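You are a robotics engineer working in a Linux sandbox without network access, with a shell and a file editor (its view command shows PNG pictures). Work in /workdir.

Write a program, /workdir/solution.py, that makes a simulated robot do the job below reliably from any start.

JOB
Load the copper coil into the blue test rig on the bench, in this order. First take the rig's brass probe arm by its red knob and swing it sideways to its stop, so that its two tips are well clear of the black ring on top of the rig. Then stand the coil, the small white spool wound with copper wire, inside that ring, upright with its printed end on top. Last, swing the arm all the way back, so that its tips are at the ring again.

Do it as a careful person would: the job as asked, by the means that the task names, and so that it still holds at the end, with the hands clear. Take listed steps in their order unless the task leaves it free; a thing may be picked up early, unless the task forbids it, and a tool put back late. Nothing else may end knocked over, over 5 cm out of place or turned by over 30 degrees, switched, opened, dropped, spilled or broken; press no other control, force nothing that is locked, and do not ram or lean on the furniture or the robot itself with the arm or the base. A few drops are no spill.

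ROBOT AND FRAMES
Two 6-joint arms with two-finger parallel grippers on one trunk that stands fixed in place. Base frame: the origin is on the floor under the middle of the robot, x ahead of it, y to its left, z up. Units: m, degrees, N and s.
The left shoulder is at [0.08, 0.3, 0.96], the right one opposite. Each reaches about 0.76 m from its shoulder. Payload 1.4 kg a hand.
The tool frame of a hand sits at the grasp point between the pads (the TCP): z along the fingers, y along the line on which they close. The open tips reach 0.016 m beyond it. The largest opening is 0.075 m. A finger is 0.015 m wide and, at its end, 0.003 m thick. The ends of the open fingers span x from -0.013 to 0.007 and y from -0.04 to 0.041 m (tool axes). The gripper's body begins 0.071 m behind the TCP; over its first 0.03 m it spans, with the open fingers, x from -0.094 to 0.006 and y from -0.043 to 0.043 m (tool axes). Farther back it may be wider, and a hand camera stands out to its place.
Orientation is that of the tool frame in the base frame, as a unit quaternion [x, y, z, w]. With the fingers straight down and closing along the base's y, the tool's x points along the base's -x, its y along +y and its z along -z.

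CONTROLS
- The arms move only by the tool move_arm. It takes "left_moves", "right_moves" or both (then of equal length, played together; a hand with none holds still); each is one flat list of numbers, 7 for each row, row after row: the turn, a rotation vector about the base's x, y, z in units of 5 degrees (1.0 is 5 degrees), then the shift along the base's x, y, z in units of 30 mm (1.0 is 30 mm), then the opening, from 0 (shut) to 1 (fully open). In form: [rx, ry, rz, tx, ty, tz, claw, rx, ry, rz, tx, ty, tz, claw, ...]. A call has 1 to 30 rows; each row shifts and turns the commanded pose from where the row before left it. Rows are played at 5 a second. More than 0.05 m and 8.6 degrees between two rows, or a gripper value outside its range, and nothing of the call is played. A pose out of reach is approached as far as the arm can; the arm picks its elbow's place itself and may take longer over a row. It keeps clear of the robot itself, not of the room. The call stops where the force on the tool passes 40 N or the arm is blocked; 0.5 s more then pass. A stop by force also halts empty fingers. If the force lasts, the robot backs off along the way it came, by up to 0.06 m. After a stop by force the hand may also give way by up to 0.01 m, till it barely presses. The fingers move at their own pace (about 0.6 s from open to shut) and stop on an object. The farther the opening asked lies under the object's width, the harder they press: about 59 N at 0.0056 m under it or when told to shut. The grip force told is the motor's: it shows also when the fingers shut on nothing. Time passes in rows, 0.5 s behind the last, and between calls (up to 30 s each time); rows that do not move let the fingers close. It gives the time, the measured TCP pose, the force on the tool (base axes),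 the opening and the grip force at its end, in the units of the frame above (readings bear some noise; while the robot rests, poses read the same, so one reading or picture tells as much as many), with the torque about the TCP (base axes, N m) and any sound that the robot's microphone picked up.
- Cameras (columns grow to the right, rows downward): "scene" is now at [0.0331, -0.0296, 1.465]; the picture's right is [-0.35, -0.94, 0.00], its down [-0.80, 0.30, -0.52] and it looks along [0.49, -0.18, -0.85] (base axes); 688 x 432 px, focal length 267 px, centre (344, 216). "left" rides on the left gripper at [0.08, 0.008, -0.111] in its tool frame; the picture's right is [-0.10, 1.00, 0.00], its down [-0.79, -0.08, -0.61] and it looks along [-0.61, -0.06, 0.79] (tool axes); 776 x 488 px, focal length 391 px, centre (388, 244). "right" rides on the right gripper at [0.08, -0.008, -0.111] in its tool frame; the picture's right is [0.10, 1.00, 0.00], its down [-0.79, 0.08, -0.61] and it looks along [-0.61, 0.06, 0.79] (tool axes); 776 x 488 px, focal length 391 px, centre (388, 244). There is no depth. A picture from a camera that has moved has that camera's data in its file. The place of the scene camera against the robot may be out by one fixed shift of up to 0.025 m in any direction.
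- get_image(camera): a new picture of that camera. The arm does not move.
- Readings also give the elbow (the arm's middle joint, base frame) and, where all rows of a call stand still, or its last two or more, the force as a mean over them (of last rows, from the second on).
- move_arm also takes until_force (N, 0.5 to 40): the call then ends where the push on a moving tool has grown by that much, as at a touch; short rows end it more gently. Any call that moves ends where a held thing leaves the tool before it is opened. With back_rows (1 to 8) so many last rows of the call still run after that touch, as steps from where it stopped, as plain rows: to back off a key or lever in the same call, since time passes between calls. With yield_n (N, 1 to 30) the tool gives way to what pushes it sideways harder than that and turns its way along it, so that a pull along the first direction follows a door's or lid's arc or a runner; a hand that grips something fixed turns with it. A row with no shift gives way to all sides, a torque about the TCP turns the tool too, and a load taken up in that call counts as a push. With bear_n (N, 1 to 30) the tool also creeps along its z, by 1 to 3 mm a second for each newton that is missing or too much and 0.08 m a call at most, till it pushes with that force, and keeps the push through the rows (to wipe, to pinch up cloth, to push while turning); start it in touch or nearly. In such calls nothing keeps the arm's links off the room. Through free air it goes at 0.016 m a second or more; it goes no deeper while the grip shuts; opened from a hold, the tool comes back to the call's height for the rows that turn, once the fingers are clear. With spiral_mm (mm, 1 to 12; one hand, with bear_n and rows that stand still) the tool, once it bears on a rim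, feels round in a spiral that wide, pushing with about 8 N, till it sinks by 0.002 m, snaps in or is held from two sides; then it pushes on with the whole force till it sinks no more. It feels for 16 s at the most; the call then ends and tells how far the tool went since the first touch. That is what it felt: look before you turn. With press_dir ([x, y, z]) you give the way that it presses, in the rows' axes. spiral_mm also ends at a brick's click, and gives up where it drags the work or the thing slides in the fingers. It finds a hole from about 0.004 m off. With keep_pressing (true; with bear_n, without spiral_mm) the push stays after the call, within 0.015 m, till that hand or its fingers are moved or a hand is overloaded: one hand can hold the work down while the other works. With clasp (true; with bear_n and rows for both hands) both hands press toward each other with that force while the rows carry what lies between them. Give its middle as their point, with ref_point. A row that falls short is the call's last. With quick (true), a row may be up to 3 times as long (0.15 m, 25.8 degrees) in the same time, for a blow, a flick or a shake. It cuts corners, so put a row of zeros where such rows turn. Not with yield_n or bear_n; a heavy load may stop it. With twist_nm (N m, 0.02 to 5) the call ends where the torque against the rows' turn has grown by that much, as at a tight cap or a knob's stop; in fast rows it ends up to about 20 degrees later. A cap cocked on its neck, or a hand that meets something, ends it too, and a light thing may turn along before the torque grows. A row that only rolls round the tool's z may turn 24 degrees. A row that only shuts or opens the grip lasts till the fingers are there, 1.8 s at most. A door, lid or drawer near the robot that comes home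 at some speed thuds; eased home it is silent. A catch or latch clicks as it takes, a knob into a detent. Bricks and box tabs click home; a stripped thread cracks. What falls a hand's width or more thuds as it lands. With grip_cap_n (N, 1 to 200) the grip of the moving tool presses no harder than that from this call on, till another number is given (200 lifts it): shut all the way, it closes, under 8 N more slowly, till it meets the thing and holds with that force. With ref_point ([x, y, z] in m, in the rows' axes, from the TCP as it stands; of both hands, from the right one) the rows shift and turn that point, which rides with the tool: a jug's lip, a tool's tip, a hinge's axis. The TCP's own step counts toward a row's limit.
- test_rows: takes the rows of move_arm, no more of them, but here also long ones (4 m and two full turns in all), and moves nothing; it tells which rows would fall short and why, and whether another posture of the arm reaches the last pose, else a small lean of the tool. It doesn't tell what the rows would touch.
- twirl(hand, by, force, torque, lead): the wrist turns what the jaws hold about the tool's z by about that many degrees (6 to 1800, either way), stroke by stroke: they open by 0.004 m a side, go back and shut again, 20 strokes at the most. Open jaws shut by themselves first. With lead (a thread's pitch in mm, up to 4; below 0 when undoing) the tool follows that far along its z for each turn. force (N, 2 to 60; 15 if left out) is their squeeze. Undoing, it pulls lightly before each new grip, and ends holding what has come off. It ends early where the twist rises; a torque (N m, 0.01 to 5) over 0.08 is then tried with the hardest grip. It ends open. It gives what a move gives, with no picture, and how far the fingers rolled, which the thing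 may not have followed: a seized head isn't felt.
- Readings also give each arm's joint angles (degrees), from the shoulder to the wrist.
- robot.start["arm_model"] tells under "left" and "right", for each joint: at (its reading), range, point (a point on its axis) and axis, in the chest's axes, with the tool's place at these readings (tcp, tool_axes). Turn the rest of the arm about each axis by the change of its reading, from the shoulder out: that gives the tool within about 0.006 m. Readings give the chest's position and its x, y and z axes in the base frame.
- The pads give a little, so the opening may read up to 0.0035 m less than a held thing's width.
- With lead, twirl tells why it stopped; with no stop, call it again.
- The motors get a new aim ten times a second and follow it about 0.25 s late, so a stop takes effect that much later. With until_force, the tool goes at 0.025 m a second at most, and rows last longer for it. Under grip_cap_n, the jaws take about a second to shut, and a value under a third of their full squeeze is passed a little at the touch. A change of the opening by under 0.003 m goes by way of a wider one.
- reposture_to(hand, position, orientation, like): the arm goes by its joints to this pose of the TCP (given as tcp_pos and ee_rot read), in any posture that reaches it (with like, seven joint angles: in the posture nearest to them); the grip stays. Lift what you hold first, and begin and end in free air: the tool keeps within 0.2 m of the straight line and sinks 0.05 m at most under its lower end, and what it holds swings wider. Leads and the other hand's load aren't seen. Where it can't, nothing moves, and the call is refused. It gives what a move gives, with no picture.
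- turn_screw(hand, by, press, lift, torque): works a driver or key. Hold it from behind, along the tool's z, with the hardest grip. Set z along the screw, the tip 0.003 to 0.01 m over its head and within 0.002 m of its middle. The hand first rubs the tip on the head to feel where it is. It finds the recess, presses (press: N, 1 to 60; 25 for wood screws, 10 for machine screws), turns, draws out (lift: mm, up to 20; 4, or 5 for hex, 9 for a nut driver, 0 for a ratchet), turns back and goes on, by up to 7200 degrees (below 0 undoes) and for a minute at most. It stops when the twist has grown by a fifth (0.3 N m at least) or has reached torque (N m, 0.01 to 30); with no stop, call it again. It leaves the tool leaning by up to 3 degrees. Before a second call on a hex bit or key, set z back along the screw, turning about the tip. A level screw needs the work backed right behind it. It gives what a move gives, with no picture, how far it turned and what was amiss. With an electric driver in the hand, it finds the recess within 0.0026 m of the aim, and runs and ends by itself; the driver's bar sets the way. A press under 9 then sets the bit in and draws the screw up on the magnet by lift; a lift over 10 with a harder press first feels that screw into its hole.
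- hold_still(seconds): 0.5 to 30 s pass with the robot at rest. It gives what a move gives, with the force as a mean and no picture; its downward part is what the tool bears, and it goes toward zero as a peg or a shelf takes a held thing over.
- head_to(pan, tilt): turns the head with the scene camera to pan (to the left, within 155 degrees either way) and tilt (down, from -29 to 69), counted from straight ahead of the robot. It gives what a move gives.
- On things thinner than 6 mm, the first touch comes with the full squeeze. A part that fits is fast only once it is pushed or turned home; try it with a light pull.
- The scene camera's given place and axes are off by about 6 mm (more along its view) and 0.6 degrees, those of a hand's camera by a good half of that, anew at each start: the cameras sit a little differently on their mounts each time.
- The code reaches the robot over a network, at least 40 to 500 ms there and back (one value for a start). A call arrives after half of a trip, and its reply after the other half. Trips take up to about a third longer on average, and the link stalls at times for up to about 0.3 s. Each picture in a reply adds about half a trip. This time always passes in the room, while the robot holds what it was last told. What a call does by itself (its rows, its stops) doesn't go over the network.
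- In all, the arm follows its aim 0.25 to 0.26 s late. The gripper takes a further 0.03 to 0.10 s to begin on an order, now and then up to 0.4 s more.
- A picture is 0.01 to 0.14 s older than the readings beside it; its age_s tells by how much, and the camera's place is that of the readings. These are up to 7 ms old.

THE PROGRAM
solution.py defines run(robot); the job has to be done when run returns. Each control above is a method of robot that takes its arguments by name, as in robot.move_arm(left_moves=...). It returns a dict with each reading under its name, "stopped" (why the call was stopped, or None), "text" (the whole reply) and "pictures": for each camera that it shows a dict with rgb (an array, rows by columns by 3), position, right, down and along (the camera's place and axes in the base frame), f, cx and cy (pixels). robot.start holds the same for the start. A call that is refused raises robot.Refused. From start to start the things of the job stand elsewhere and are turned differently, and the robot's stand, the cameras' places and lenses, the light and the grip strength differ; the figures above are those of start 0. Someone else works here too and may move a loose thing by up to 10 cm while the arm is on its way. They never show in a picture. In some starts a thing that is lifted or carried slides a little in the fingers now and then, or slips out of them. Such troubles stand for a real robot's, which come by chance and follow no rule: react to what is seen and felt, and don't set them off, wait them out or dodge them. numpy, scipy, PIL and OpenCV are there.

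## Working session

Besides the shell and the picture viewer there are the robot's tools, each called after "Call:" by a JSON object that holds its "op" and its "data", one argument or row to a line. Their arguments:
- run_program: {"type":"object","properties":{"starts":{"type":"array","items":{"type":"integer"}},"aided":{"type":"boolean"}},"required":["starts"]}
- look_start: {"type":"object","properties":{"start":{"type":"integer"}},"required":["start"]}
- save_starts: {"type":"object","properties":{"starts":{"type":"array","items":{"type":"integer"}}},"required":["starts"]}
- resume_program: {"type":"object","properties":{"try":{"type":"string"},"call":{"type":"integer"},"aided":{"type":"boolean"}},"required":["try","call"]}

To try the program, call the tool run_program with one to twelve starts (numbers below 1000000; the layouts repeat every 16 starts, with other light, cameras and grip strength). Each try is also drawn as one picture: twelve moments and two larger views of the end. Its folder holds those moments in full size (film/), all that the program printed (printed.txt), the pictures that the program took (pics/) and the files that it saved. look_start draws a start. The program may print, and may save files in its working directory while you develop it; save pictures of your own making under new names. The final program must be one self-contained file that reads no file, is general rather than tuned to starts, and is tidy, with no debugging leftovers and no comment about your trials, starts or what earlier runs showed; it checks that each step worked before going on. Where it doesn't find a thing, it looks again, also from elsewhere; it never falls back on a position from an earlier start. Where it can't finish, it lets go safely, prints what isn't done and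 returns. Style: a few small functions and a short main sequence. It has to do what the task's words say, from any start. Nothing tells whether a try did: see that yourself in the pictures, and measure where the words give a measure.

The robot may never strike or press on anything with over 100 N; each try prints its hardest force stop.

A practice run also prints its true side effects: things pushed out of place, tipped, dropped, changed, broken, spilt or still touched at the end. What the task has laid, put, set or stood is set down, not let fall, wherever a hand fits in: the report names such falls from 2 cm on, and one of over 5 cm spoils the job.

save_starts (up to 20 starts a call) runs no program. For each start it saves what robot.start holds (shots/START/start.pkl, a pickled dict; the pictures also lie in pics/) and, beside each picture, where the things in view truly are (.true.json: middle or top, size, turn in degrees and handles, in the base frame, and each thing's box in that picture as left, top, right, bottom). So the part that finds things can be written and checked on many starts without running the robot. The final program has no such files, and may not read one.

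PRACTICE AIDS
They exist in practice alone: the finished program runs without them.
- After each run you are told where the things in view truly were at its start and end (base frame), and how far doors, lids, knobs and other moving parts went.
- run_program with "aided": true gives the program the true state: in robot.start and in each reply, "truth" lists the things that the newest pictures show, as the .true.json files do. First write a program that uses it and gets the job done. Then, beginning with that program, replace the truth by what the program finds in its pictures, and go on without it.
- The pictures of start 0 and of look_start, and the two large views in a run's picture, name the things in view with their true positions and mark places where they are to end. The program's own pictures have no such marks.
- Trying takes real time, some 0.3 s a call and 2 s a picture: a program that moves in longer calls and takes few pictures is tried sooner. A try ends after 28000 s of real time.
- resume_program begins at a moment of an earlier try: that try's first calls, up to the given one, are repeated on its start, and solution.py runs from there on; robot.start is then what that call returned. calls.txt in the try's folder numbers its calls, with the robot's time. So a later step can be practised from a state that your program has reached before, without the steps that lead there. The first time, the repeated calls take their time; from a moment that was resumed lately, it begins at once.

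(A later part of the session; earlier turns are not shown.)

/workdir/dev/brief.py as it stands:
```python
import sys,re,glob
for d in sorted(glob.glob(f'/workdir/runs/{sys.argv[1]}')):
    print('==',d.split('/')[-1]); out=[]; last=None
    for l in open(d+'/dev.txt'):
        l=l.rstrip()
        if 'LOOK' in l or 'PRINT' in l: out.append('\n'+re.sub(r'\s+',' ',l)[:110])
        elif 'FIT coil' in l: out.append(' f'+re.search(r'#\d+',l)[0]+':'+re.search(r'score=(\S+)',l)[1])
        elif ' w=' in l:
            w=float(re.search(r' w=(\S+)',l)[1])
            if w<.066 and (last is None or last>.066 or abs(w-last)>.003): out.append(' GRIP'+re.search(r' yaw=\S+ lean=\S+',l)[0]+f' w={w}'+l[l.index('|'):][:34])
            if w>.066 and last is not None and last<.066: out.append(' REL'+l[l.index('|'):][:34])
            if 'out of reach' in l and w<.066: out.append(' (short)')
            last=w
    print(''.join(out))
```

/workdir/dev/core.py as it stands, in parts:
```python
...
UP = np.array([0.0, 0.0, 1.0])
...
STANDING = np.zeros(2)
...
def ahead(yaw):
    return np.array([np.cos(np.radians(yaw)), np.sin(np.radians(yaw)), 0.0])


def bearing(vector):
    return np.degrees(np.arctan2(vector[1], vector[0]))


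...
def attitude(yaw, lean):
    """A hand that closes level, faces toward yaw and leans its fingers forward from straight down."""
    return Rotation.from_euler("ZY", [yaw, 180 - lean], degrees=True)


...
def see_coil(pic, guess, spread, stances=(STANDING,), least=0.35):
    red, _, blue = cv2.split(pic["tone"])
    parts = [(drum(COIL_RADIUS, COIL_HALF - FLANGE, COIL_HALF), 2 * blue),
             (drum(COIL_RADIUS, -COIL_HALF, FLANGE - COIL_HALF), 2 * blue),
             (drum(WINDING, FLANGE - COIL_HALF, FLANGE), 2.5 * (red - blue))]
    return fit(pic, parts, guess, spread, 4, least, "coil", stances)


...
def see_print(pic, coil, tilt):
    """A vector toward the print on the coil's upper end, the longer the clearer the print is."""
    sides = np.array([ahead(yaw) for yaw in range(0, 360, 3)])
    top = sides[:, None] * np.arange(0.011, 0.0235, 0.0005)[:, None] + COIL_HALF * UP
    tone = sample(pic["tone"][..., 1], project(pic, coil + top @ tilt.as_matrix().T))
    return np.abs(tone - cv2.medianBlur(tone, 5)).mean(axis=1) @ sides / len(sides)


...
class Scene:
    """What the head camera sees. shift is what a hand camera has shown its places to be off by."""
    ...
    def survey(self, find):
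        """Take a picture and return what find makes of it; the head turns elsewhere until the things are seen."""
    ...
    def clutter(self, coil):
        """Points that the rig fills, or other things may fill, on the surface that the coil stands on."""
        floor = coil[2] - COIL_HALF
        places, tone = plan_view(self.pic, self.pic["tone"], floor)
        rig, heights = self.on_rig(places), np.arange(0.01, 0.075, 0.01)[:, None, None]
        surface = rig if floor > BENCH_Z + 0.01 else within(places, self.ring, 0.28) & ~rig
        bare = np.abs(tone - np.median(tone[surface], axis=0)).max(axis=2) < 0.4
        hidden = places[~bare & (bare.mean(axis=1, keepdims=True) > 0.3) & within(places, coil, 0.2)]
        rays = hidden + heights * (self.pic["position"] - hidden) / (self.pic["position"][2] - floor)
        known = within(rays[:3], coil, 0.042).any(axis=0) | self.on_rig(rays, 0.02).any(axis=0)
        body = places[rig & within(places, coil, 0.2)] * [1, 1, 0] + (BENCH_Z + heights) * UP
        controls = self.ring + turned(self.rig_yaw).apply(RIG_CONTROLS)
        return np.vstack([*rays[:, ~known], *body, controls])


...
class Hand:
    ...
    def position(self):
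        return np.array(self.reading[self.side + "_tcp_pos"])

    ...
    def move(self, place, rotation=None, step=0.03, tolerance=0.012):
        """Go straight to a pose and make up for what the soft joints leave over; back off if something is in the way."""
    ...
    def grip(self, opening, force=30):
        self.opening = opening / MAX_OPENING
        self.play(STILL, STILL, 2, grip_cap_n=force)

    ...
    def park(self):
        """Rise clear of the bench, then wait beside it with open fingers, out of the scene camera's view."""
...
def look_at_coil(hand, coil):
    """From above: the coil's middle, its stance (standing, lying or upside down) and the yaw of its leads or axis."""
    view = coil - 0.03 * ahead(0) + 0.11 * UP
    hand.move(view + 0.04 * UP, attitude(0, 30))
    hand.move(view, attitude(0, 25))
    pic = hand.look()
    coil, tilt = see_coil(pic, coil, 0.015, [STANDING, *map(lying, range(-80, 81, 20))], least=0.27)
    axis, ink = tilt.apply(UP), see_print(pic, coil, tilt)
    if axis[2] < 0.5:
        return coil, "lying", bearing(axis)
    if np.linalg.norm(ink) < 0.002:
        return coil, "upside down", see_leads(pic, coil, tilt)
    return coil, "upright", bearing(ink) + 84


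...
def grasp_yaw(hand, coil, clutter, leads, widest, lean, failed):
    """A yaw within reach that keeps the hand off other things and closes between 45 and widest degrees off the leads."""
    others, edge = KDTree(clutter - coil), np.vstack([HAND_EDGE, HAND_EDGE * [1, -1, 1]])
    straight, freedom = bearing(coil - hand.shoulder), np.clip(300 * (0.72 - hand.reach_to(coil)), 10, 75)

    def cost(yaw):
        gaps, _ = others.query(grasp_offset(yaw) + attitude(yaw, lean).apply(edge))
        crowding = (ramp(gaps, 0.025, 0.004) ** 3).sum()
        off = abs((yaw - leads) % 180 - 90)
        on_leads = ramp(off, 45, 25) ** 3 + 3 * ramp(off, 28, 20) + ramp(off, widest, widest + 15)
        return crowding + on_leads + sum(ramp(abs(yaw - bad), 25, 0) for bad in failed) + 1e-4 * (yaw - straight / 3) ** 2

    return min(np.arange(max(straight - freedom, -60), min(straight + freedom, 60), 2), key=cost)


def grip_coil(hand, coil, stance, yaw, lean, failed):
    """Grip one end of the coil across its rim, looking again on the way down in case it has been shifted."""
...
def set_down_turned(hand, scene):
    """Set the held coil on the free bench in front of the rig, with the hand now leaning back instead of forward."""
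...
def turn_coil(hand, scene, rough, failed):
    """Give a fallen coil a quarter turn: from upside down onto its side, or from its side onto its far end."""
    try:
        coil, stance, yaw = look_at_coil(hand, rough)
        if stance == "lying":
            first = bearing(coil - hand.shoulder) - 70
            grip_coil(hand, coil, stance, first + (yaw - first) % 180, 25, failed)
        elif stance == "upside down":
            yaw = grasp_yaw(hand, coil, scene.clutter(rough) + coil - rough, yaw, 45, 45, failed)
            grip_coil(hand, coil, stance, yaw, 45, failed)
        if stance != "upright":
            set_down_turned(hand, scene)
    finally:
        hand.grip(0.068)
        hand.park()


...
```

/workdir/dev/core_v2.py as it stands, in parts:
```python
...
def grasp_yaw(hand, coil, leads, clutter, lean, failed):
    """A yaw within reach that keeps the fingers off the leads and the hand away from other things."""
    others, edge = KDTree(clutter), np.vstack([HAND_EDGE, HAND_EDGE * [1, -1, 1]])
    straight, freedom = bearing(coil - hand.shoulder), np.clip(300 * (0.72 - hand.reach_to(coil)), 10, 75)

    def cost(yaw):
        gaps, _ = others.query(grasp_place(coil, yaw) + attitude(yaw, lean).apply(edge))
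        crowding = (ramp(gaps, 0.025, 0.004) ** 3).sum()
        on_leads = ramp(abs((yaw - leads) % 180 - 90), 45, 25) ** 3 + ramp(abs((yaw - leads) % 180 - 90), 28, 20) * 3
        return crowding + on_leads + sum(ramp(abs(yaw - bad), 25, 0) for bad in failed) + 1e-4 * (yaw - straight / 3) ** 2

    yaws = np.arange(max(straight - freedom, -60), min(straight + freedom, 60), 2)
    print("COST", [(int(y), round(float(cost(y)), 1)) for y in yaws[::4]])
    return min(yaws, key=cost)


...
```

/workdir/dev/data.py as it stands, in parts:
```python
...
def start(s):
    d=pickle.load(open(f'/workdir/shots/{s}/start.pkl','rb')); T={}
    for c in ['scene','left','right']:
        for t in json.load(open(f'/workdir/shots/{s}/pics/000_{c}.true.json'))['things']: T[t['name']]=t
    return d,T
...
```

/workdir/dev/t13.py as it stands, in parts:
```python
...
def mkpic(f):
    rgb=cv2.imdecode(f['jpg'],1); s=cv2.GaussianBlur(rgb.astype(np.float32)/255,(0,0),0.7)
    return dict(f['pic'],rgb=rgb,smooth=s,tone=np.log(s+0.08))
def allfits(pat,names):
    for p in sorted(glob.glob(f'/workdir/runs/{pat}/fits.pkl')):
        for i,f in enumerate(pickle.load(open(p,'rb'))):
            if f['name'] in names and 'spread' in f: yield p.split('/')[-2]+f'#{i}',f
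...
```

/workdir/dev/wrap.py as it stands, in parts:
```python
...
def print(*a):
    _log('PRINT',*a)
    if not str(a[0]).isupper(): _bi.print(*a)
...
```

Call:
{"op": "run_program", "data": {
  "starts": [1,2,3,8,12],
  "aided": true
}}

```text
start 1: the program ran to its end; ended at 201 s after 110 calls; force stops 0; side effects: none; picture: runs/015_start1/film.png
truly, at the start (base frame, m): driver test rig contact arm middle [0.577, -0.2, 0.969], turned to 60.0 degrees (shut 0.0, open 60.0); inductor coil middle [0.448, 0.016, 0.874], turned -66.0 degrees; driver test rig cradle top [0.6, -0.05, 0.935], turned -90.0 degrees; capacitor middle [0.38, 0.305, 0.872], turned -90.0 degrees; capacitor middle [0.38, 0.21, 0.874], turned -90.0 degrees; coil winder crank middle [0.39, -0.565, 0.956], turned to 0.0 degrees (shut 0.0, open 360.0); power resistor middle [0.38, 0.4, 0.867], turned -90.0 degrees; coil winder reset button middle [0.421, -0.485, 0.89], slid to -0.0 (shut 0.0, open 0.004); coil winder chuck middle [0.485, -0.54, 0.995], turned to 0.0 degrees (shut 0.0, open 360.0); component meter range dial middle [0.56, 0.33, 0.9], turned to 0.0 degrees (shut 0.0, open 120.0); woofer middle [0.44, -0.31, 0.895], turned -90.0 degrees; component meter power switch middle [0.558, 0.272, 0.895], turned to -25.0 degrees (shut -25.0, open 25.0); sleeved lead middle [0.38, 0.559, 0.865], turned -90.0 degrees; sleeved lead middle [0.42, 0.559, 0.865], turned -90.0 degrees; driver test rig power switch middle [0.468, -0.16, 0.888], turned to -25.0 degrees (shut -25.0, open 25.0); coil winder supply spool middle [0.65, -0.54, 0.943], turned to 0.0 degrees (shut 0.0, open 360.0)
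truly, at the end (base frame, m): driver test rig contact arm middle [0.577, -0.2, 0.969], turned to 60.0 degrees (shut 0.0, open 60.0); inductor coil middle [0.595, -0.053, 0.949], turned -134.0 degrees; driver test rig cradle top [0.6, -0.05, 0.935], turned -90.0 degrees; woofer middle [0.44, -0.31, 0.895], turned -90.0 degrees; capacitor middle [0.38, 0.305, 0.872], turned -90.0 degrees; power resistor middle [0.38, 0.4, 0.867], turned -90.0 degrees; coil winder chuck middle [0.485, -0.54, 0.995], turned to 0.0 degrees (shut 0.0, open 360.0); coil winder crank middle [0.39, -0.565, 0.956], turned to 0.0 degrees (shut 0.0, open 360.0); coil winder reset button middle [0.421, -0.485, 0.89], slid to -0.0 (shut 0.0, open 0.004); capacitor middle [0.38, 0.21, 0.874], turned -90.0 degrees; component meter range dial middle [0.56, 0.33, 0.9], turned to 0.0 degrees (shut 0.0, open 120.0); sleeved lead middle [0.38, 0.559, 0.865], turned -90.0 degrees; component meter power switch middle [0.558, 0.272, 0.895], turned to -25.0 degrees (shut -25.0, open 25.0); sleeved lead middle [0.42, 0.559, 0.865], turned -90.0 degrees; driver test rig power switch middle [0.468, -0.16, 0.888], turned to -25.0 degrees (shut -25.0, open 25.0); driver test rig sweep button middle [0.471, -0.12, 0.893], slid to -0.0 (shut 0.0, open 0.004)
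truly, parts that move: driver test rig contact arm turns from 0 (shut) to 60 (open) degrees: 60 at the start, -0 to 60 on the way, 60 at the end; coil winder crank turns from 0 (shut) to 360 (open) degrees: 0 at the start, 0 to 0 on the way, 0 at the end; coil winder reset button slides from 0 (shut) to 4 (open) mm: -0 at the start, -0 to -0 on the way, -0 at the end; coil winder chuck turns from 0 (shut) to 360 (open) degrees: 0 at the start, 0 to 0 on the way, 0 at the end; component meter range dial turns from 0 (shut) to 120 (open) degrees: 0 at the start, 0 to 0 on the way, 0 at the end; component meter power switch turns from -25 (shut) to 25 (open) degrees: -25 at the start, -25 to -25 on the way, -25 at the end; driver test rig power switch turns from -25 (shut) to 25 (open) degrees: -25 at the start, -25 to -25 on the way, -25 at the end; coil winder supply spool turns from 0 (shut) to 360 (open) degrees: 0 at the start, 0 to 0 on the way, 0 at the end
Trying again: the hand camera does not see the coil.

start 2: the program ran to its end; ended at 178 s after 111 calls; force stops 0; side effects: none; picture: runs/015_start2/film.png
truly, at the start (base frame, m): driver test rig contact arm middle [0.577, -0.15, 0.969], turned to 60.0 degrees (shut 0.0, open 60.0); inductor coil middle [0.444, 0.003, 0.874], turned -117.0 degrees; driver test rig cradle top [0.6, 0.0, 0.935], turned -90.0 degrees; capacitor middle [0.38, 0.26, 0.874], turned -90.0 degrees; capacitor middle [0.38, 0.355, 0.872], turned -90.0 degrees; power resistor middle [0.38, 0.45, 0.867], turned -90.0 degrees; coil winder crank middle [0.39, -0.515, 0.956], turned to 0.0 degrees (shut 0.0, open 360.0); woofer middle [0.44, -0.26, 0.895], turned -90.0 degrees; coil winder chuck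 middle [0.485, -0.49, 0.995], turned to 0.0 degrees (shut 0.0, open 360.0); component meter power switch middle [0.558, 0.322, 0.895], turned to -25.0 degrees (shut -25.0, open 25.0); component meter range dial middle [0.56, 0.38, 0.9], turned to 0.0 degrees (shut 0.0, open 120.0); driver test rig power switch middle [0.468, -0.11, 0.888], turned to -25.0 degrees (shut -25.0, open 25.0); sleeved lead middle [0.38, 0.609, 0.865], turned -90.0 degrees; sleeved lead middle [0.42, 0.609, 0.865], turned -90.0 degrees; driver test rig sweep button middle [0.471, -0.07, 0.893], slid to -0.0 (shut 0.0, open 0.004); woofer middle [0.64, -0.26, 0.895], turned -90.0 degrees
truly, at the end (base frame, m): driver test rig contact arm middle [0.577, -0.15, 0.969], turned to 60.0 degrees (shut 0.0, open 60.0); inductor coil middle [0.6, 0.003, 0.949], turned -157.0 degrees; driver test rig cradle top [0.6, 0.0, 0.935], turned -90.0 degrees; coil winder crank middle [0.39, -0.515, 0.956], turned to 0.0 degrees (shut 0.0, open 360.0); coil winder chuck middle [0.485, -0.49, 0.995], turned to 0.0 degrees (shut 0.0, open 360.0); coil winder reset button middle [0.421, -0.435, 0.89], slid to -0.0 (shut 0.0, open 0.004); woofer middle [0.44, -0.26, 0.895], turned -90.0 degrees; capacitor middle [0.38, 0.355, 0.872], turned -90.0 degrees; capacitor middle [0.38, 0.26, 0.874], turned -90.0 degrees; power resistor middle [0.38, 0.45, 0.867], turned -90.0 degrees; component meter range dial middle [0.56, 0.38, 0.9], turned to 0.0 degrees (shut 0.0, open 120.0); component meter power switch middle [0.558, 0.322, 0.895], turned to -25.0 degrees (shut -25.0, open 25.0); driver test rig power switch middle [0.468, -0.11, 0.888], turned to -25.0 degrees (shut -25.0, open 25.0); sleeved lead middle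 [0.38, 0.609, 0.865], turned -90.0 degrees; coil winder supply spool middle [0.65, -0.49, 0.943], turned to 0.0 degrees (shut 0.0, open 360.0); sleeved lead middle [0.42, 0.609, 0.865], turned -90.0 degrees
truly, parts that move: driver test rig contact arm turns from 0 (shut) to 60 (open) degrees: 60 at the start, -0 to 60 on the way, 60 at the end; coil winder crank turns from 0 (shut) to 360 (open) degrees: 0 at the start, 0 to 0 on the way, 0 at the end; coil winder chuck turns from 0 (shut) to 360 (open) degrees: 0 at the start, 0 to 0 on the way, 0 at the end; component meter power switch turns from -25 (shut) to 25 (open) degrees: -25 at the start, -25 to -25 on the way, -25 at the end; component meter range dial turns from 0 (shut) to 120 (open) degrees: 0 at the start, 0 to 0 on the way, 0 at the end; driver test rig power switch turns from -25 (shut) to 25 (open) degrees: -25 at the start, -25 to -25 on the way, -25 at the end; driver test rig sweep button slides from 0 (shut) to 4 (open) mm: -0 at the start, -0 to -0 on the way, -0 at the end; coil winder supply spool turns from 0 (shut) to 360 (open) degrees: 0 at the start, 0 to 0 on the way, 0 at the end
Trying again: the hand camera does not see the coil.

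start 3: the program ran to its end; ended at 159 s after 104 calls; force stops 0; side effects: none; picture: runs/015_start3/film.png
truly, at the start (base frame, m): driver test rig contact arm middle [0.577, -0.15, 0.969], turned to 60.0 degrees (shut 0.0, open 60.0); inductor coil middle [0.394, -0.046, 0.874], turned -31.0 degrees; driver test rig cradle top [0.6, 0.0, 0.935], turned -90.0 degrees; capacitor middle [0.38, 0.26, 0.874], turned -90.0 degrees; capacitor middle [0.38, 0.355, 0.872], turned -90.0 degrees; power resistor middle [0.38, 0.45, 0.867], turned -90.0 degrees; coil winder crank middle [0.39, -0.515, 0.956], turned to 0.0 degrees (shut 0.0, open 360.0); woofer middle [0.44, -0.26, 0.895], turned -90.0 degrees; coil winder chuck middle [0.485, -0.49, 0.995], turned to 0.0 degrees (shut 0.0, open 360.0); component meter power switch middle [0.558, 0.322, 0.895], turned to -25.0 degrees (shut -25.0, open 25.0); sleeved lead middle [0.38, 0.609, 0.865], turned -90.0 degrees; driver test rig power switch middle [0.468, -0.11, 0.888], turned to -25.0 degrees (shut -25.0, open 25.0); sleeved lead middle [0.42, 0.609, 0.865], turned -90.0 degrees; driver test rig sweep button middle [0.471, -0.07, 0.893], slid to -0.0 (shut 0.0, open 0.004); woofer middle [0.64, -0.26, 0.895], turned -90.0 degrees; coil winder supply spool middle [0.65, -0.49, 0.943], turned to 0.0 degrees (shut 0.0, open 360.0)
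truly, at the end (base frame, m): driver test rig contact arm middle [0.577, -0.15, 0.969], turned to 60.0 degrees (shut 0.0, open 60.0); inductor coil middle [0.599, -0.001, 0.949], turned -57.0 degrees; driver test rig cradle top [0.6, 0.0, 0.935], turned -90.0 degrees; coil winder crank middle [0.39, -0.515, 0.956], turned to 0.0 degrees (shut 0.0, open 360.0); coil winder chuck middle [0.485, -0.49, 0.995], turned to 0.0 degrees (shut 0.0, open 360.0); capacitor middle [0.38, 0.355, 0.872], turned -90.0 degrees; coil winder reset button middle [0.421, -0.435, 0.89], slid to -0.0 (shut 0.0, open 0.004); woofer middle [0.44, -0.26, 0.895], turned -90.0 degrees; capacitor middle [0.38, 0.26, 0.874], turned -90.0 degrees; power resistor middle [0.38, 0.45, 0.867], turned -90.0 degrees; component meter range dial middle [0.56, 0.38, 0.9], turned to 0.0 degrees (shut 0.0, open 120.0); component meter power switch middle [0.558, 0.322, 0.895], turned to -25.0 degrees (shut -25.0, open 25.0); sleeved lead middle [0.38, 0.609, 0.865], turned -90.0 degrees; driver test rig power switch middle [0.468, -0.11, 0.888], turned to -25.0 degrees (shut -25.0, open 25.0); sleeved lead middle [0.42, 0.609, 0.865], turned -90.0 degrees; coil winder supply spool middle [0.65, -0.49, 0.943], turned to 0.0 degrees (shut 0.0, open 360.0)
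truly, parts that move: driver test rig contact arm turns from 0 (shut) to 60 (open) degrees: 60 at the start, -0 to 60 on the way, 60 at the end; coil winder crank turns from 0 (shut) to 360 (open) degrees: 0 at the start, 0 to 0 on the way, 0 at the end; coil winder chuck turns from 0 (shut) to 360 (open) degrees: 0 at the start, 0 to 0 on the way, 0 at the end; component meter power switch turns from -25 (shut) to 25 (open) degrees: -25 at the start, -25 to -25 on the way, -25 at the end; driver test rig power switch turns from -25 (shut) to 25 (open) degrees: -25 at the start, -25 to -25 on the way, -25 at the end; driver test rig sweep button slides from 0 (shut) to 4 (open) mm: -0 at the start, -0 to -0 on the way, -0 at the end; coil winder supply spool turns from 0 (shut) to 360 (open) degrees: 0 at the start, 0 to 0 on the way, 0 at the end; component meter range dial turns from 0 (shut) to 120 (open) degrees: 0 at the start, 0 to 0 on the way, 0 at the end

start 8: the program ran to its end; ended at 356 s after 199 calls; force stops 0; side effects: none; picture: runs/015_start8/film.png
truly, at the start (base frame, m): driver test rig contact arm middle [0.577, -0.15, 0.969], turned to 60.0 degrees (shut 0.0, open 60.0); inductor coil middle [0.426, 0.159, 0.874], turned 36.0 degrees; driver test rig cradle top [0.6, 0.0, 0.935], turned -90.0 degrees; capacitor middle [0.38, 0.26, 0.874], turned -90.0 degrees; capacitor middle [0.38, 0.355, 0.872], turned -90.0 degrees; power resistor middle [0.38, 0.45, 0.867], turned -90.0 degrees; coil winder crank middle [0.39, -0.515, 0.956], turned to 0.0 degrees (shut 0.0, open 360.0); woofer middle [0.44, -0.26, 0.895], turned -90.0 degrees; coil winder chuck middle [0.485, -0.49, 0.995], turned to 0.0 degrees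 (shut 0.0, open 360.0); component meter power switch middle [0.558, 0.322, 0.895], turned to -25.0 degrees (shut -25.0, open 25.0); sleeved lead middle [0.38, 0.609, 0.865], turned -90.0 degrees; driver test rig power switch middle [0.468, -0.11, 0.888], turned to -25.0 degrees (shut -25.0, open 25.0); sleeved lead middle [0.42, 0.609, 0.865], turned -90.0 degrees; driver test rig sweep button middle [0.471, -0.07, 0.893], slid to -0.0 (shut 0.0, open 0.004); woofer middle [0.64, -0.26, 0.895], turned -90.0 degrees; coil winder supply spool middle [0.65, -0.49, 0.943], turned to 0.0 degrees (shut 0.0, open 360.0)
truly, at the end (base frame, m): driver test rig contact arm middle [0.577, -0.15, 0.969], turned to 60.0 degrees (shut 0.0, open 60.0); inductor coil middle [0.601, 0.002, 0.949], turned 169.0 degrees; driver test rig cradle top [0.6, 0.0, 0.935], turned -90.0 degrees; coil winder crank middle [0.39, -0.515, 0.956], turned to 0.0 degrees (shut 0.0, open 360.0); coil winder chuck middle [0.485, -0.49, 0.995], turned to 0.0 degrees (shut 0.0, open 360.0); capacitor middle [0.38, 0.355, 0.872], turned -90.0 degrees; coil winder reset button middle [0.421, -0.435, 0.89], slid to -0.0 (shut 0.0, open 0.004); woofer middle [0.44, -0.26, 0.895], turned -90.0 degrees; capacitor middle [0.38, 0.26, 0.874], turned -90.0 degrees; power resistor middle [0.38, 0.45, 0.867], turned -90.0 degrees; component meter range dial middle [0.56, 0.38, 0.9], turned to 0.0 degrees (shut 0.0, open 120.0); component meter power switch middle [0.558, 0.322, 0.895], turned to -25.0 degrees (shut -25.0, open 25.0); sleeved lead middle [0.38, 0.609, 0.865], turned -90.0 degrees; sleeved lead middle [0.42, 0.609, 0.865], turned -90.0 degrees; driver test rig power switch middle [0.468, -0.11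, 0.888], turned to -25.0 degrees (shut -25.0, open 25.0); coil winder supply spool middle [0.65, -0.49, 0.943], turned to 0.0 degrees (shut 0.0, open 360.0)
truly, parts that move: driver test rig contact arm turns from 0 (shut) to 60 (open) degrees: 60 at the start, -0 to 60 on the way, 60 at the end; coil winder crank turns from 0 (shut) to 360 (open) degrees: 0 at the start, 0 to 0 on the way, 0 at the end; coil winder chuck turns from 0 (shut) to 360 (open) degrees: 0 at the start, 0 to 0 on the way, 0 at the end; component meter power switch turns from -25 (shut) to 25 (open) degrees: -25 at the start, -25 to -25 on the way, -25 at the end; driver test rig power switch turns from -25 (shut) to 25 (open) degrees: -25 at the start, -25 to -25 on the way, -25 at the end; driver test rig sweep button slides from 0 (shut) to 4 (open) mm: -0 at the start, -0 to -0 on the way, -0 at the end; coil winder supply spool turns from 0 (shut) to 360 (open) degrees: 0 at the start, 0 to 0 on the way, 0 at the end; component meter range dial turns from 0 (shut) to 120 (open) degrees: 0 at the start, 0 to 0 on the way, 0 at the end
Trying again: the hand camera does not see the coil.
Trying again: the coil was lying.
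Trying again: the coil was upside down.
Trying again: the coil was lying.

start 12: the program ran to its end; ended at 170 s after 106 calls; force stops 0; side effects: none; picture: runs/015_start12/film.png
truly, at the start (base frame, m): driver test rig contact arm middle [0.527, -0.1, 0.969], turned to 60.0 degrees (shut 0.0, open 60.0); inductor coil middle [0.373, 0.217, 0.874], turned -65.0 degrees; driver test rig cradle top [0.55, 0.05, 0.935], turned -90.0 degrees; coil winder crank middle [0.34, -0.465, 0.956], turned to 0.0 degrees (shut 0.0, open 360.0); capacitor middle [0.33, 0.31, 0.874], turned -90.0 degrees; capacitor middle [0.33, 0.405, 0.872], turned -90.0 degrees; coil winder chuck middle [0.435, -0.44, 0.995], turned to 0.0 degrees (shut 0.0, open 360.0); coil winder reset button middle [0.371, -0.385, 0.89], slid to -0.0 (shut 0.0, open 0.004); component meter power switch middle [0.508, 0.372, 0.895], turned to -25.0 degrees (shut -25.0, open 25.0); power resistor middle [0.33, 0.5, 0.867], turned -90.0 degrees; woofer middle [0.39, -0.21, 0.895], turned -90.0 degrees; empty bobbin middle [0.53, -0.58, 0.874], turned 0.0 degrees; driver test rig sweep button middle [0.421, -0.02, 0.893], slid to -0.0 (shut 0.0, open 0.004); coil winder supply spool middle [0.6, -0.44, 0.943], turned to 0.0 degrees (shut 0.0, open 360.0); sleeved lead middle [0.33, 0.659, 0.865], turned -90.0 degrees; crossover drawer middle [0.454, -0.61, 0.73], slid to 0.0 (shut 0.0, open 0.38)
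truly, at the end (base frame, m): driver test rig contact arm middle [0.527, -0.1, 0.969], turned to 60.0 degrees (shut 0.0, open 60.0); inductor coil middle [0.553, 0.049, 0.949], turned -49.0 degrees; driver test rig cradle top [0.55, 0.05, 0.935], turned -90.0 degrees; coil winder chuck middle [0.435, -0.44, 0.995], turned to 0.0 degrees (shut 0.0, open 360.0); coil winder crank middle [0.34, -0.465, 0.956], turned to 0.0 degrees (shut 0.0, open 360.0); coil winder reset button middle [0.371, -0.385, 0.89], slid to -0.0 (shut 0.0, open 0.004); capacitor middle [0.33, 0.31, 0.874], turned -90.0 degrees; capacitor middle [0.33, 0.405, 0.872], turned -90.0 degrees; woofer middle [0.39, -0.21, 0.895], turned -90.0 degrees; component meter power switch middle [0.508, 0.372, 0.895], turned to -25.0 degrees (shut -25.0, open 25.0); power resistor middle [0.33, 0.5, 0.867], turned -90.0 degrees; component meter range dial middle [0.51, 0.43, 0.9], turned to 0.0 degrees (shut 0.0, open 120.0); coil winder supply spool middle [0.6, -0.44, 0.943], turned to 0.0 degrees (shut 0.0, open 360.0); woofer middle [0.59, -0.21, 0.895], turned -90.0 degrees; driver test rig power switch middle [0.418, -0.06, 0.888], turned to -25.0 degrees (shut -25.0, open 25.0); sleeved lead middle [0.33, 0.659, 0.865], turned -90.0 degrees
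truly, parts that move: driver test rig contact arm turns from 0 (shut) to 60 (open) degrees: 60 at the start, -0 to 60 on the way, 60 at the end; coil winder crank turns from 0 (shut) to 360 (open) degrees: 0 at the start, 0 to 0 on the way, 0 at the end; coil winder chuck turns from 0 (shut) to 360 (open) degrees: 0 at the start, 0 to 0 on the way, 0 at the end; coil winder reset button slides from 0 (shut) to 4 (open) mm: -0 at the start, -0 to -0 on the way, -0 at the end; component meter power switch turns from -25 (shut) to 25 (open) degrees: -25 at the start, -25 to -25 on the way, -25 at the end; driver test rig sweep button slides from 0 (shut) to 4 (open) mm: -0 at the start, -0 to -0 on the way, -0 at the end; coil winder supply spool turns from 0 (shut) to 360 (open) degrees: 0 at the start, 0 to 0 on the way, 0 at the end; crossover drawer slides from 0 (shut) to 380 (open) mm: 0 at the start, 0 to 0 on the way, 0 at the end
Trying again: the hand camera does not see the coil.
```

```bash
cd /workdir; ls runs | tail -7; python3 dev/brief.py '015_*' | cut -c1-420; grep -h "PEAK coil" runs/015_start8/dev.txt
```

```text
014_start5
014_start7
015_start1
015_start12
015_start2
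015_start3
015_start8
== 015_start1
 GRIP yaw=59 lean=44 w=0.02| [448, 16, 874] t0 y-66.0 a59 REL| [448, 16, 874] t0 y-66.0 a-0 f#6:0.51
 LOOK upright -72 | [448, 16, 874] t0 y-66.0 a-0 f#7:0.58 f#8:0.58 f#9:0.79 GRIP yaw=-10 lean=45 w=0.055| [448, 15, 874] t0 y-66.0 a-0 REL| [422, -82, 874] t0 y177.0 a-0 he f#11:0.51
 LOOK upright 175 | [422, -82, 874] t0 y177.0 a-0 f#12:0.15
PRINT Trying again: the hand camera does not see the coil. f#14:0.47
 LOOK upright 164 | [407, -176, 874] t0 y166.0 a-0 f#15:0.57 f#16:0.56 f#17:0.83 GRIP yaw=-45 lean=46 w=0.0554| [407, -177, 874] t0 y166.0 a-0 f#18:0.89 f#20:0.90 f#22:0.90 REL| [595, -53, 949] t0 y-134.0 a-0 GRIP yaw=-0 lean=45 w=0.0203| [595, -53, 949] t0 y-134.0 a2 REL| [595, -53, 949] t0 y-134.0 a60
== 015_start12
 GRIP yaw=59 lean=45 w=0.0208| [373, 217, 874] t0 y-65.0 a60 REL| [373, 217, 874] t0 y-65.0 a-0 f#7:0.47
 LOOK upright -71 | [373, 217, 874] t0 y-65.0 a-0 f#8:0.49 f#9:0.47 f#10:0.79 GRIP yaw=-16 lean=45 w=0.0537| [373, 217, 874] t0 y-65.0 a-0 REL| [378, 32, 874] t0 y-56.0 a-0 f#12:0.51
 LOOK upright -62 | [378, 32, 874] t0 y-56.0 a-0 f#13:0.15
PRINT Trying again: the hand camera does not see the coil. f#15:0.50
 LOOK upright -62 | [345, 93, 874] t0 y-56.0 a-0 f#16:0.50 f#17:0.51 f#18:0.84 GRIP yaw=-32 lean=45 w=0.0547| [345, 93, 874] t0 y-56.0 a-0 f#19:0.89 f#21:0.89 f#23:0.88 REL| [553, 49, 949] t0 y-49.0 a-0 GRIP yaw=-1 lean=45 w=0.021| [553, 49, 949] t0 y-49.0 a2 REL| [553, 49, 949] t0 y-49.0 a60
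== 015_start2
 GRIP yaw=60 lean=44 w=0.0205| [444, 3, 874] t0 y-117.0 a59 REL| [444, 3, 874] t0 y-117.0 a-0 f#6:0.53
 LOOK upright 238 | [444, 3, 874] t0 y-117.0 a-0 f#7:0.26
PRINT Trying again: the hand camera does not see the coil. f#9:0.49
 LOOK upright 233 | [411, 64, 874] t0 y-122.0 a-0 f#10:0.52 f#11:0.54 f#12:0.77 GRIP yaw=6 lean=45 w=0.0547| [410, 66, 875] t3 y-124.0 a-0 REL| [415, 45, 874] t0 y-121.0 a-0 he f#14:0.49
 LOOK upright 234 | [415, 45, 874] t0 y-121.0 a-0 f#15:0.49 f#16:0.58 f#17:0.81 GRIP yaw=6 lean=49 w=0.0559| [415, 47, 874] t0 y-121.0 a-0 f#18:0.93 f#20:0.92 f#22:0.92 REL| [600, 3, 949] t0 y-157.0 a-0 GRIP yaw=0 lean=45 w=0.0205| [600, 3, 949] t0 y-157.0 a0 REL| [600, 3, 949] t0 y-157.0 a60
== 015_start3
 GRIP yaw=60 lean=45 w=0.0202| [394, -46, 874] t0 y-31.0 a59 REL| [394, -46, 874] t0 y-31.0 a0 f#6:0.48
 LOOK upright -35 | [394, -46, 874] t0 y-31.0 a0 f#7:0.48 f#8:0.52 f#9:0.76 GRIP yaw=-24 lean=45 w=0.0554| [392, -49, 874] t0 y-32.0 a0 REL| [442, 17, 874] t0 y-34.0 a0 f#11:0.53
 LOOK upright -35 | [442, 17, 874] t0 y-34.0 a0 f#12:0.55 f#13:0.59 f#14:0.79 GRIP yaw=-6 lean=49 w=0.0557| [442, 15, 874] t0 y-34.0 a0 f#15:0.87 f#17:0.88 f#19:0.87 REL| [599, -1, 949] t0 y-57.0 a0 GRIP yaw=-0 lean=45 w=0.0199| [599, -1, 949] t0 y-57.0 a-0 REL| [599, -1, 949] t0 y-57.0 a60
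== 015_start8
 GRIP yaw=60 lean=45 w=0.0211| [426, 159, 874] t0 y36.0 a58 REL| [426, 159, 874] t0 y36.0 a0 f#6:0.48
 LOOK upright 29 | [426, 159, 874] t0 y36.0 a0 f#7:0.07
PRINT Trying again: the hand camera does not see the coil. f#9:0.48
 LOOK upright 31 | [374, 103, 874] t0 y39.0 a0 f#10:0.48 f#11:0.48 f#12:0.84 GRIP yaw=14 lean=45 w=0.055| [374, 102, 874] t0 y39.0 a0 REL| [453, -10, 888] t90 y92.0 a0 f#14:0.55
 LOOK lying -179 | [453, -10, 888] t90 y92.0 a0 f#15:0.56
 LOOK lying -179 | [453, -10, 888] t90 y92.0 a0 f#16:0.53 f#17:0.50 f#18:0.48 GRIP yaw=1 lean=25 w=0.0538| [454, -9, 887] t90 y92.0 a0 REL| [396, 97, 874] t180 y85.0 a0
PRINT Trying again: the coil was lying. f#20:0.47
 LOOK upside down 82 | [396, 97, 874] t180 y85.0 a0 f#21:0.47
 LOOK upside down 81 | [396, 97, 874] t180 y85.0 a0 f#22:0.47 f#23:0.49 f#24:0.86 GRIP yaw=30 lean=45 w=0.055| [396, 98, 874] t180 y85.0 a0 REL| [386, 97, 887] t90 y147.0 a0
PRINT Trying again: the coil was upside down. f#26:0.55
 LOOK lying -123 | [386, 97, 887] t90 y147.0 a0 f#27:0.48
 LOOK lying -118 | [386, 97, 887] t90 y147.0 a0 f#28:0.33 f#29:0.31 f#30:0.29 GRIP yaw=62 lean=25 w=0.0547| [386, 97, 887] t90 y147.0 a0 REL| [403, 103, 874] t0 y-171.0 a0
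PRINT Trying again: the coil was lying. f#32:0.50
 LOOK upright 185 | [403, 103, 874] t0 y-171.0 a0 f#33:0.52 f#34:0.51 f#35:0.83 GRIP yaw=-10 lean=48 w=0.0539| [403, 102, 874] t0 y-171.0 a0 f#36:0.91 f#38:0.90 f#40:0.89 REL| [601, 2, 949] t0 y169.0 a0 GRIP yaw=0 lean=45 w=0.0205| [601, 2, 949] t0 y169.0 a0 REL| [601, 2, 949] t0 y169.0 a60
   PEAK coil at=[422, 158, 888] score=0.96 second=0.22 | [426, 159, 874] t0 y36.0 a0
   PEAK coil at=[370, 102, 888] score=0.99 second=0.22 | [374, 103, 874] t0 y39.0 a0
   PEAK coil at=[466, -8, 888] score=0.78 second=0.20 | [453, -10, 888] t90 y92.0 a0
   PEAK coil at=[392, 96, 888] score=0.97 second=0.21 | [396, 97, 874] t180 y85.0 a0
   PEAK coil at=[390, 104, 888] score=0.85 second=0.22 | [386, 97, 887] t90 y147.0 a0
   PEAK coil at=[400, 102, 888] score=0.98 second=0.22 | [403, 103, 874] t0 y-171.0 a0
   PEAK coil at=[594, 4, 963] score=0.99 second=0.20 | [601, 2, 949] t0 y169.0 a0
```

```bash
cd /workdir; grep -h -B1 "LOOK up" runs/01[345]_*/dev.txt | grep -v "^--" | paste - - | awk '{print $2,$4}' | sort | tr '\n' ';'; echo
cat > dev/t22.py <<'E'
import sys; sys.path.insert(0,'/workdir/dev')
from t13 import *
from multiprocessing import Pool
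S=[0]; _s=core.search
def search(*a):
    o=_s(*a); S[0]=max(S[0],o[0]); return o
core.search=search
def job(a):
    lab,f,d=a; cv2.setNumThreads(1); pic=mkpic(f); S[0]=-1; rng=np.random.default_rng(len(lab)+int(f['score']*1e4)); g=f['guess']+d*ahead(rng.uniform(0,360))
    c,t=core.see_coil(pic,g,.015,[STANDING,*map(lying,range(-80,81,20))],least=-1)
    return lab,d,round(float(S[0]),2),round(float(t.apply(UP)[2]),1),int(1000*np.linalg.norm(c-f['c'])),round(float(np.linalg.norm(see_print(pic,c,t))),4)
J=[(l,f) for l,f in allfits('01[01]_*',('coil',)) if abs(f['spread']-.015)<1e-6 and f['score']>.35]
jobs=[(l,f,0) for l,f in J]+[(l,f,(.035,.05,.07,.1)[i%4]) for i,(l,f) in enumerate(J)]
with Pool(2) as P: R=P.map(job,jobs)
print(len(J),'unshifted: worst',min(r[2] for r in R[:len(J)]),min(r[3] for r in R[:len(J)]),max(r[4] for r in R[:len(J)]),sorted(r[5] for r in R[:len(J)])[:5])
for r in sorted(R[len(J):],key=lambda r:r[1]):
    if r[4]>4: print(r)
E
time OMP_NUM_THREADS=1 python3 dev/t22.py
```

```text
0.0000 upside;0.0001 upside;0.0001 upside;0.0002 upside;0.0002 upside;0.0050 upright;0.0056 upright;0.0058 upright;0.0061 upright;0.0073 upright;0.0076 upright;0.0086 upright;0.0086 upright;0.0092 upright;0.0096 upright;0.0112 upright;0.0113 upright;0.0119 upright;0.0152 upright;0.0153 upright;0.0162 upright;0.0167 upright;0.0175 upright;0.0180 upright;0.0197 upright;
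26 unshifted: worst 0.42 1.0 0 [0.0, 0.0047, 0.0054, 0.0054, 0.0057]
('011_start101#8', 0.05, 0.2, 1.0, 23, 0.0032)
('010_start13#5', 0.07, 0.08, 0.0, 36, 0.0073)
('010_start6#13', 0.07, 0.16, 1.0, 25, 0.0065)
('011_start105#5', 0.07, 0.14, 1.0, 21, 0.0017)
('010_start14#5', 0.1, 0.03, -0.1, 53, 0.0006)
('011_start100#5', 0.1, 0.01, -0.0, 110, 0.0001)
('011_start103#5', 0.1, 0.01, -0.0, 109, 0.0004)
('011_start106#6', 0.1, 0.05, 0.0, 103, 0.0)
('011_start110#5', 0.1, 0.18, 1.0, 106, 0.0149)
real	4m11.675s
user	7m37.533s
sys	0m21.149s
```

```bash
cd /workdir; python3 - <<'E'
s=open('dev/core.py').read()
def rep(a,b,n=1):
    global s
    assert s.count(a)==n,(a,s.count(a))
    s=s.replace(a,b)
rep('''"""Points that the rig fills, or other things may fill, on the surface that the coil stands on."""''',
    '''"""Points, counted from the coil, that the rig fills or other things on the same surface may fill."""''')
rep("return np.vstack([*rays[:, ~known], *body, controls])","return np.vstack([*rays[:, ~known], *body, controls]) - coil")
rep("KDTree(clutter - coil)","KDTree(clutter)")
rep("scene.clutter(rough) + coil - rough","scene.clutter(rough)",2)
rep("< 0.002:\n        return coil, \"upside down\"","< 0.0015:\n        return coil, \"upside down\"")
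open('dev/core.py','w').write(s)
E
cat > dev/prelude.py <<'E'


# ================= dev prelude: put the coil into awkward states =================
_load=load_coil; _first=[1]; _fc=Scene.find_coil
MODE='@MODE@'
def _fc2(s):
    t=np.array(_T['inductor coil']['centre'])
    _FITS.append(dict(name='scene',pic={k:s.pic[k] for k in('position','right','down','along','f','cx','cy')},jpg=cv2.imencode('.png',s.pic['rgb'])[1],ring=s.ring,truth=dict(_T),c=t,rv=np.zeros(3),solids=[],score=0))
    return _fc(s)
Scene.find_coil=_fc2
def _shift(hand,scene,rng):
    rough=scene.survey(scene.find_coil)
    try:
        coil,stance,yaw=look_at_coil(hand,rough)
        if stance!='lying': return
        first = bearing(coil - hand.shoulder) - 70
        grip_coil(hand, coil, stance, first + (yaw - first) % 180, 25, [])
        z=hand.position[2]; p=np.r_[scene.ring[:2]+[rng.uniform(-.22,-.17),rng.uniform(-.1,.12)],z]; R=attitude(rng.uniform(-110,20),25)
        hand.move(hand.position+.04*UP); hand.move(p+.04*UP,R); hand.move(p,R,tolerance=.004)
    finally:
        hand.grip(0.068); hand.park()
def load_coil(hands,scene,failed):
    hand=hands[0]; rng=np.random.default_rng(int(1e4*hands[1].robot.start['left_tcp_pos'][2]+1e4*scene.ring[1]))
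    if _first:
        rough=scene.survey(scene.find_coil)
        try:
            coil,stance,leads=look_at_coil(hand,rough)
            yaw=grasp_yaw(hand,coil,scene.clutter(rough),leads,45 if MODE=='lie' else 90,45,failed)
            grip_coil(hand,coil,stance,yaw,45,failed); _first.clear()
            if MODE=='lie': set_down_turned(hand,scene)
            else:
                hand.move(np.r_[hand.position[:2],.995]-.015*ahead(0)); R=attitude(-20,45)
                hand.move(scene.ring+.06*UP-.16*ahead(-20),R); hand.move(scene.ring+.06*UP-rng.uniform(.02,.12)*ahead(-20),R,tolerance=.004)
        finally:
            hand.grip(0.068); hand.park()
        if MODE=='lie': _shift(hand,scene,rng)
    _load(hands,scene,failed)
E
cat dev/core.py dev/wrap.py dev/prelude.py | sed 's/@MODE@/rig/' > solution.py; python3 -c "import solution"; rm -f dev.txt
```

```text
(no output)
```

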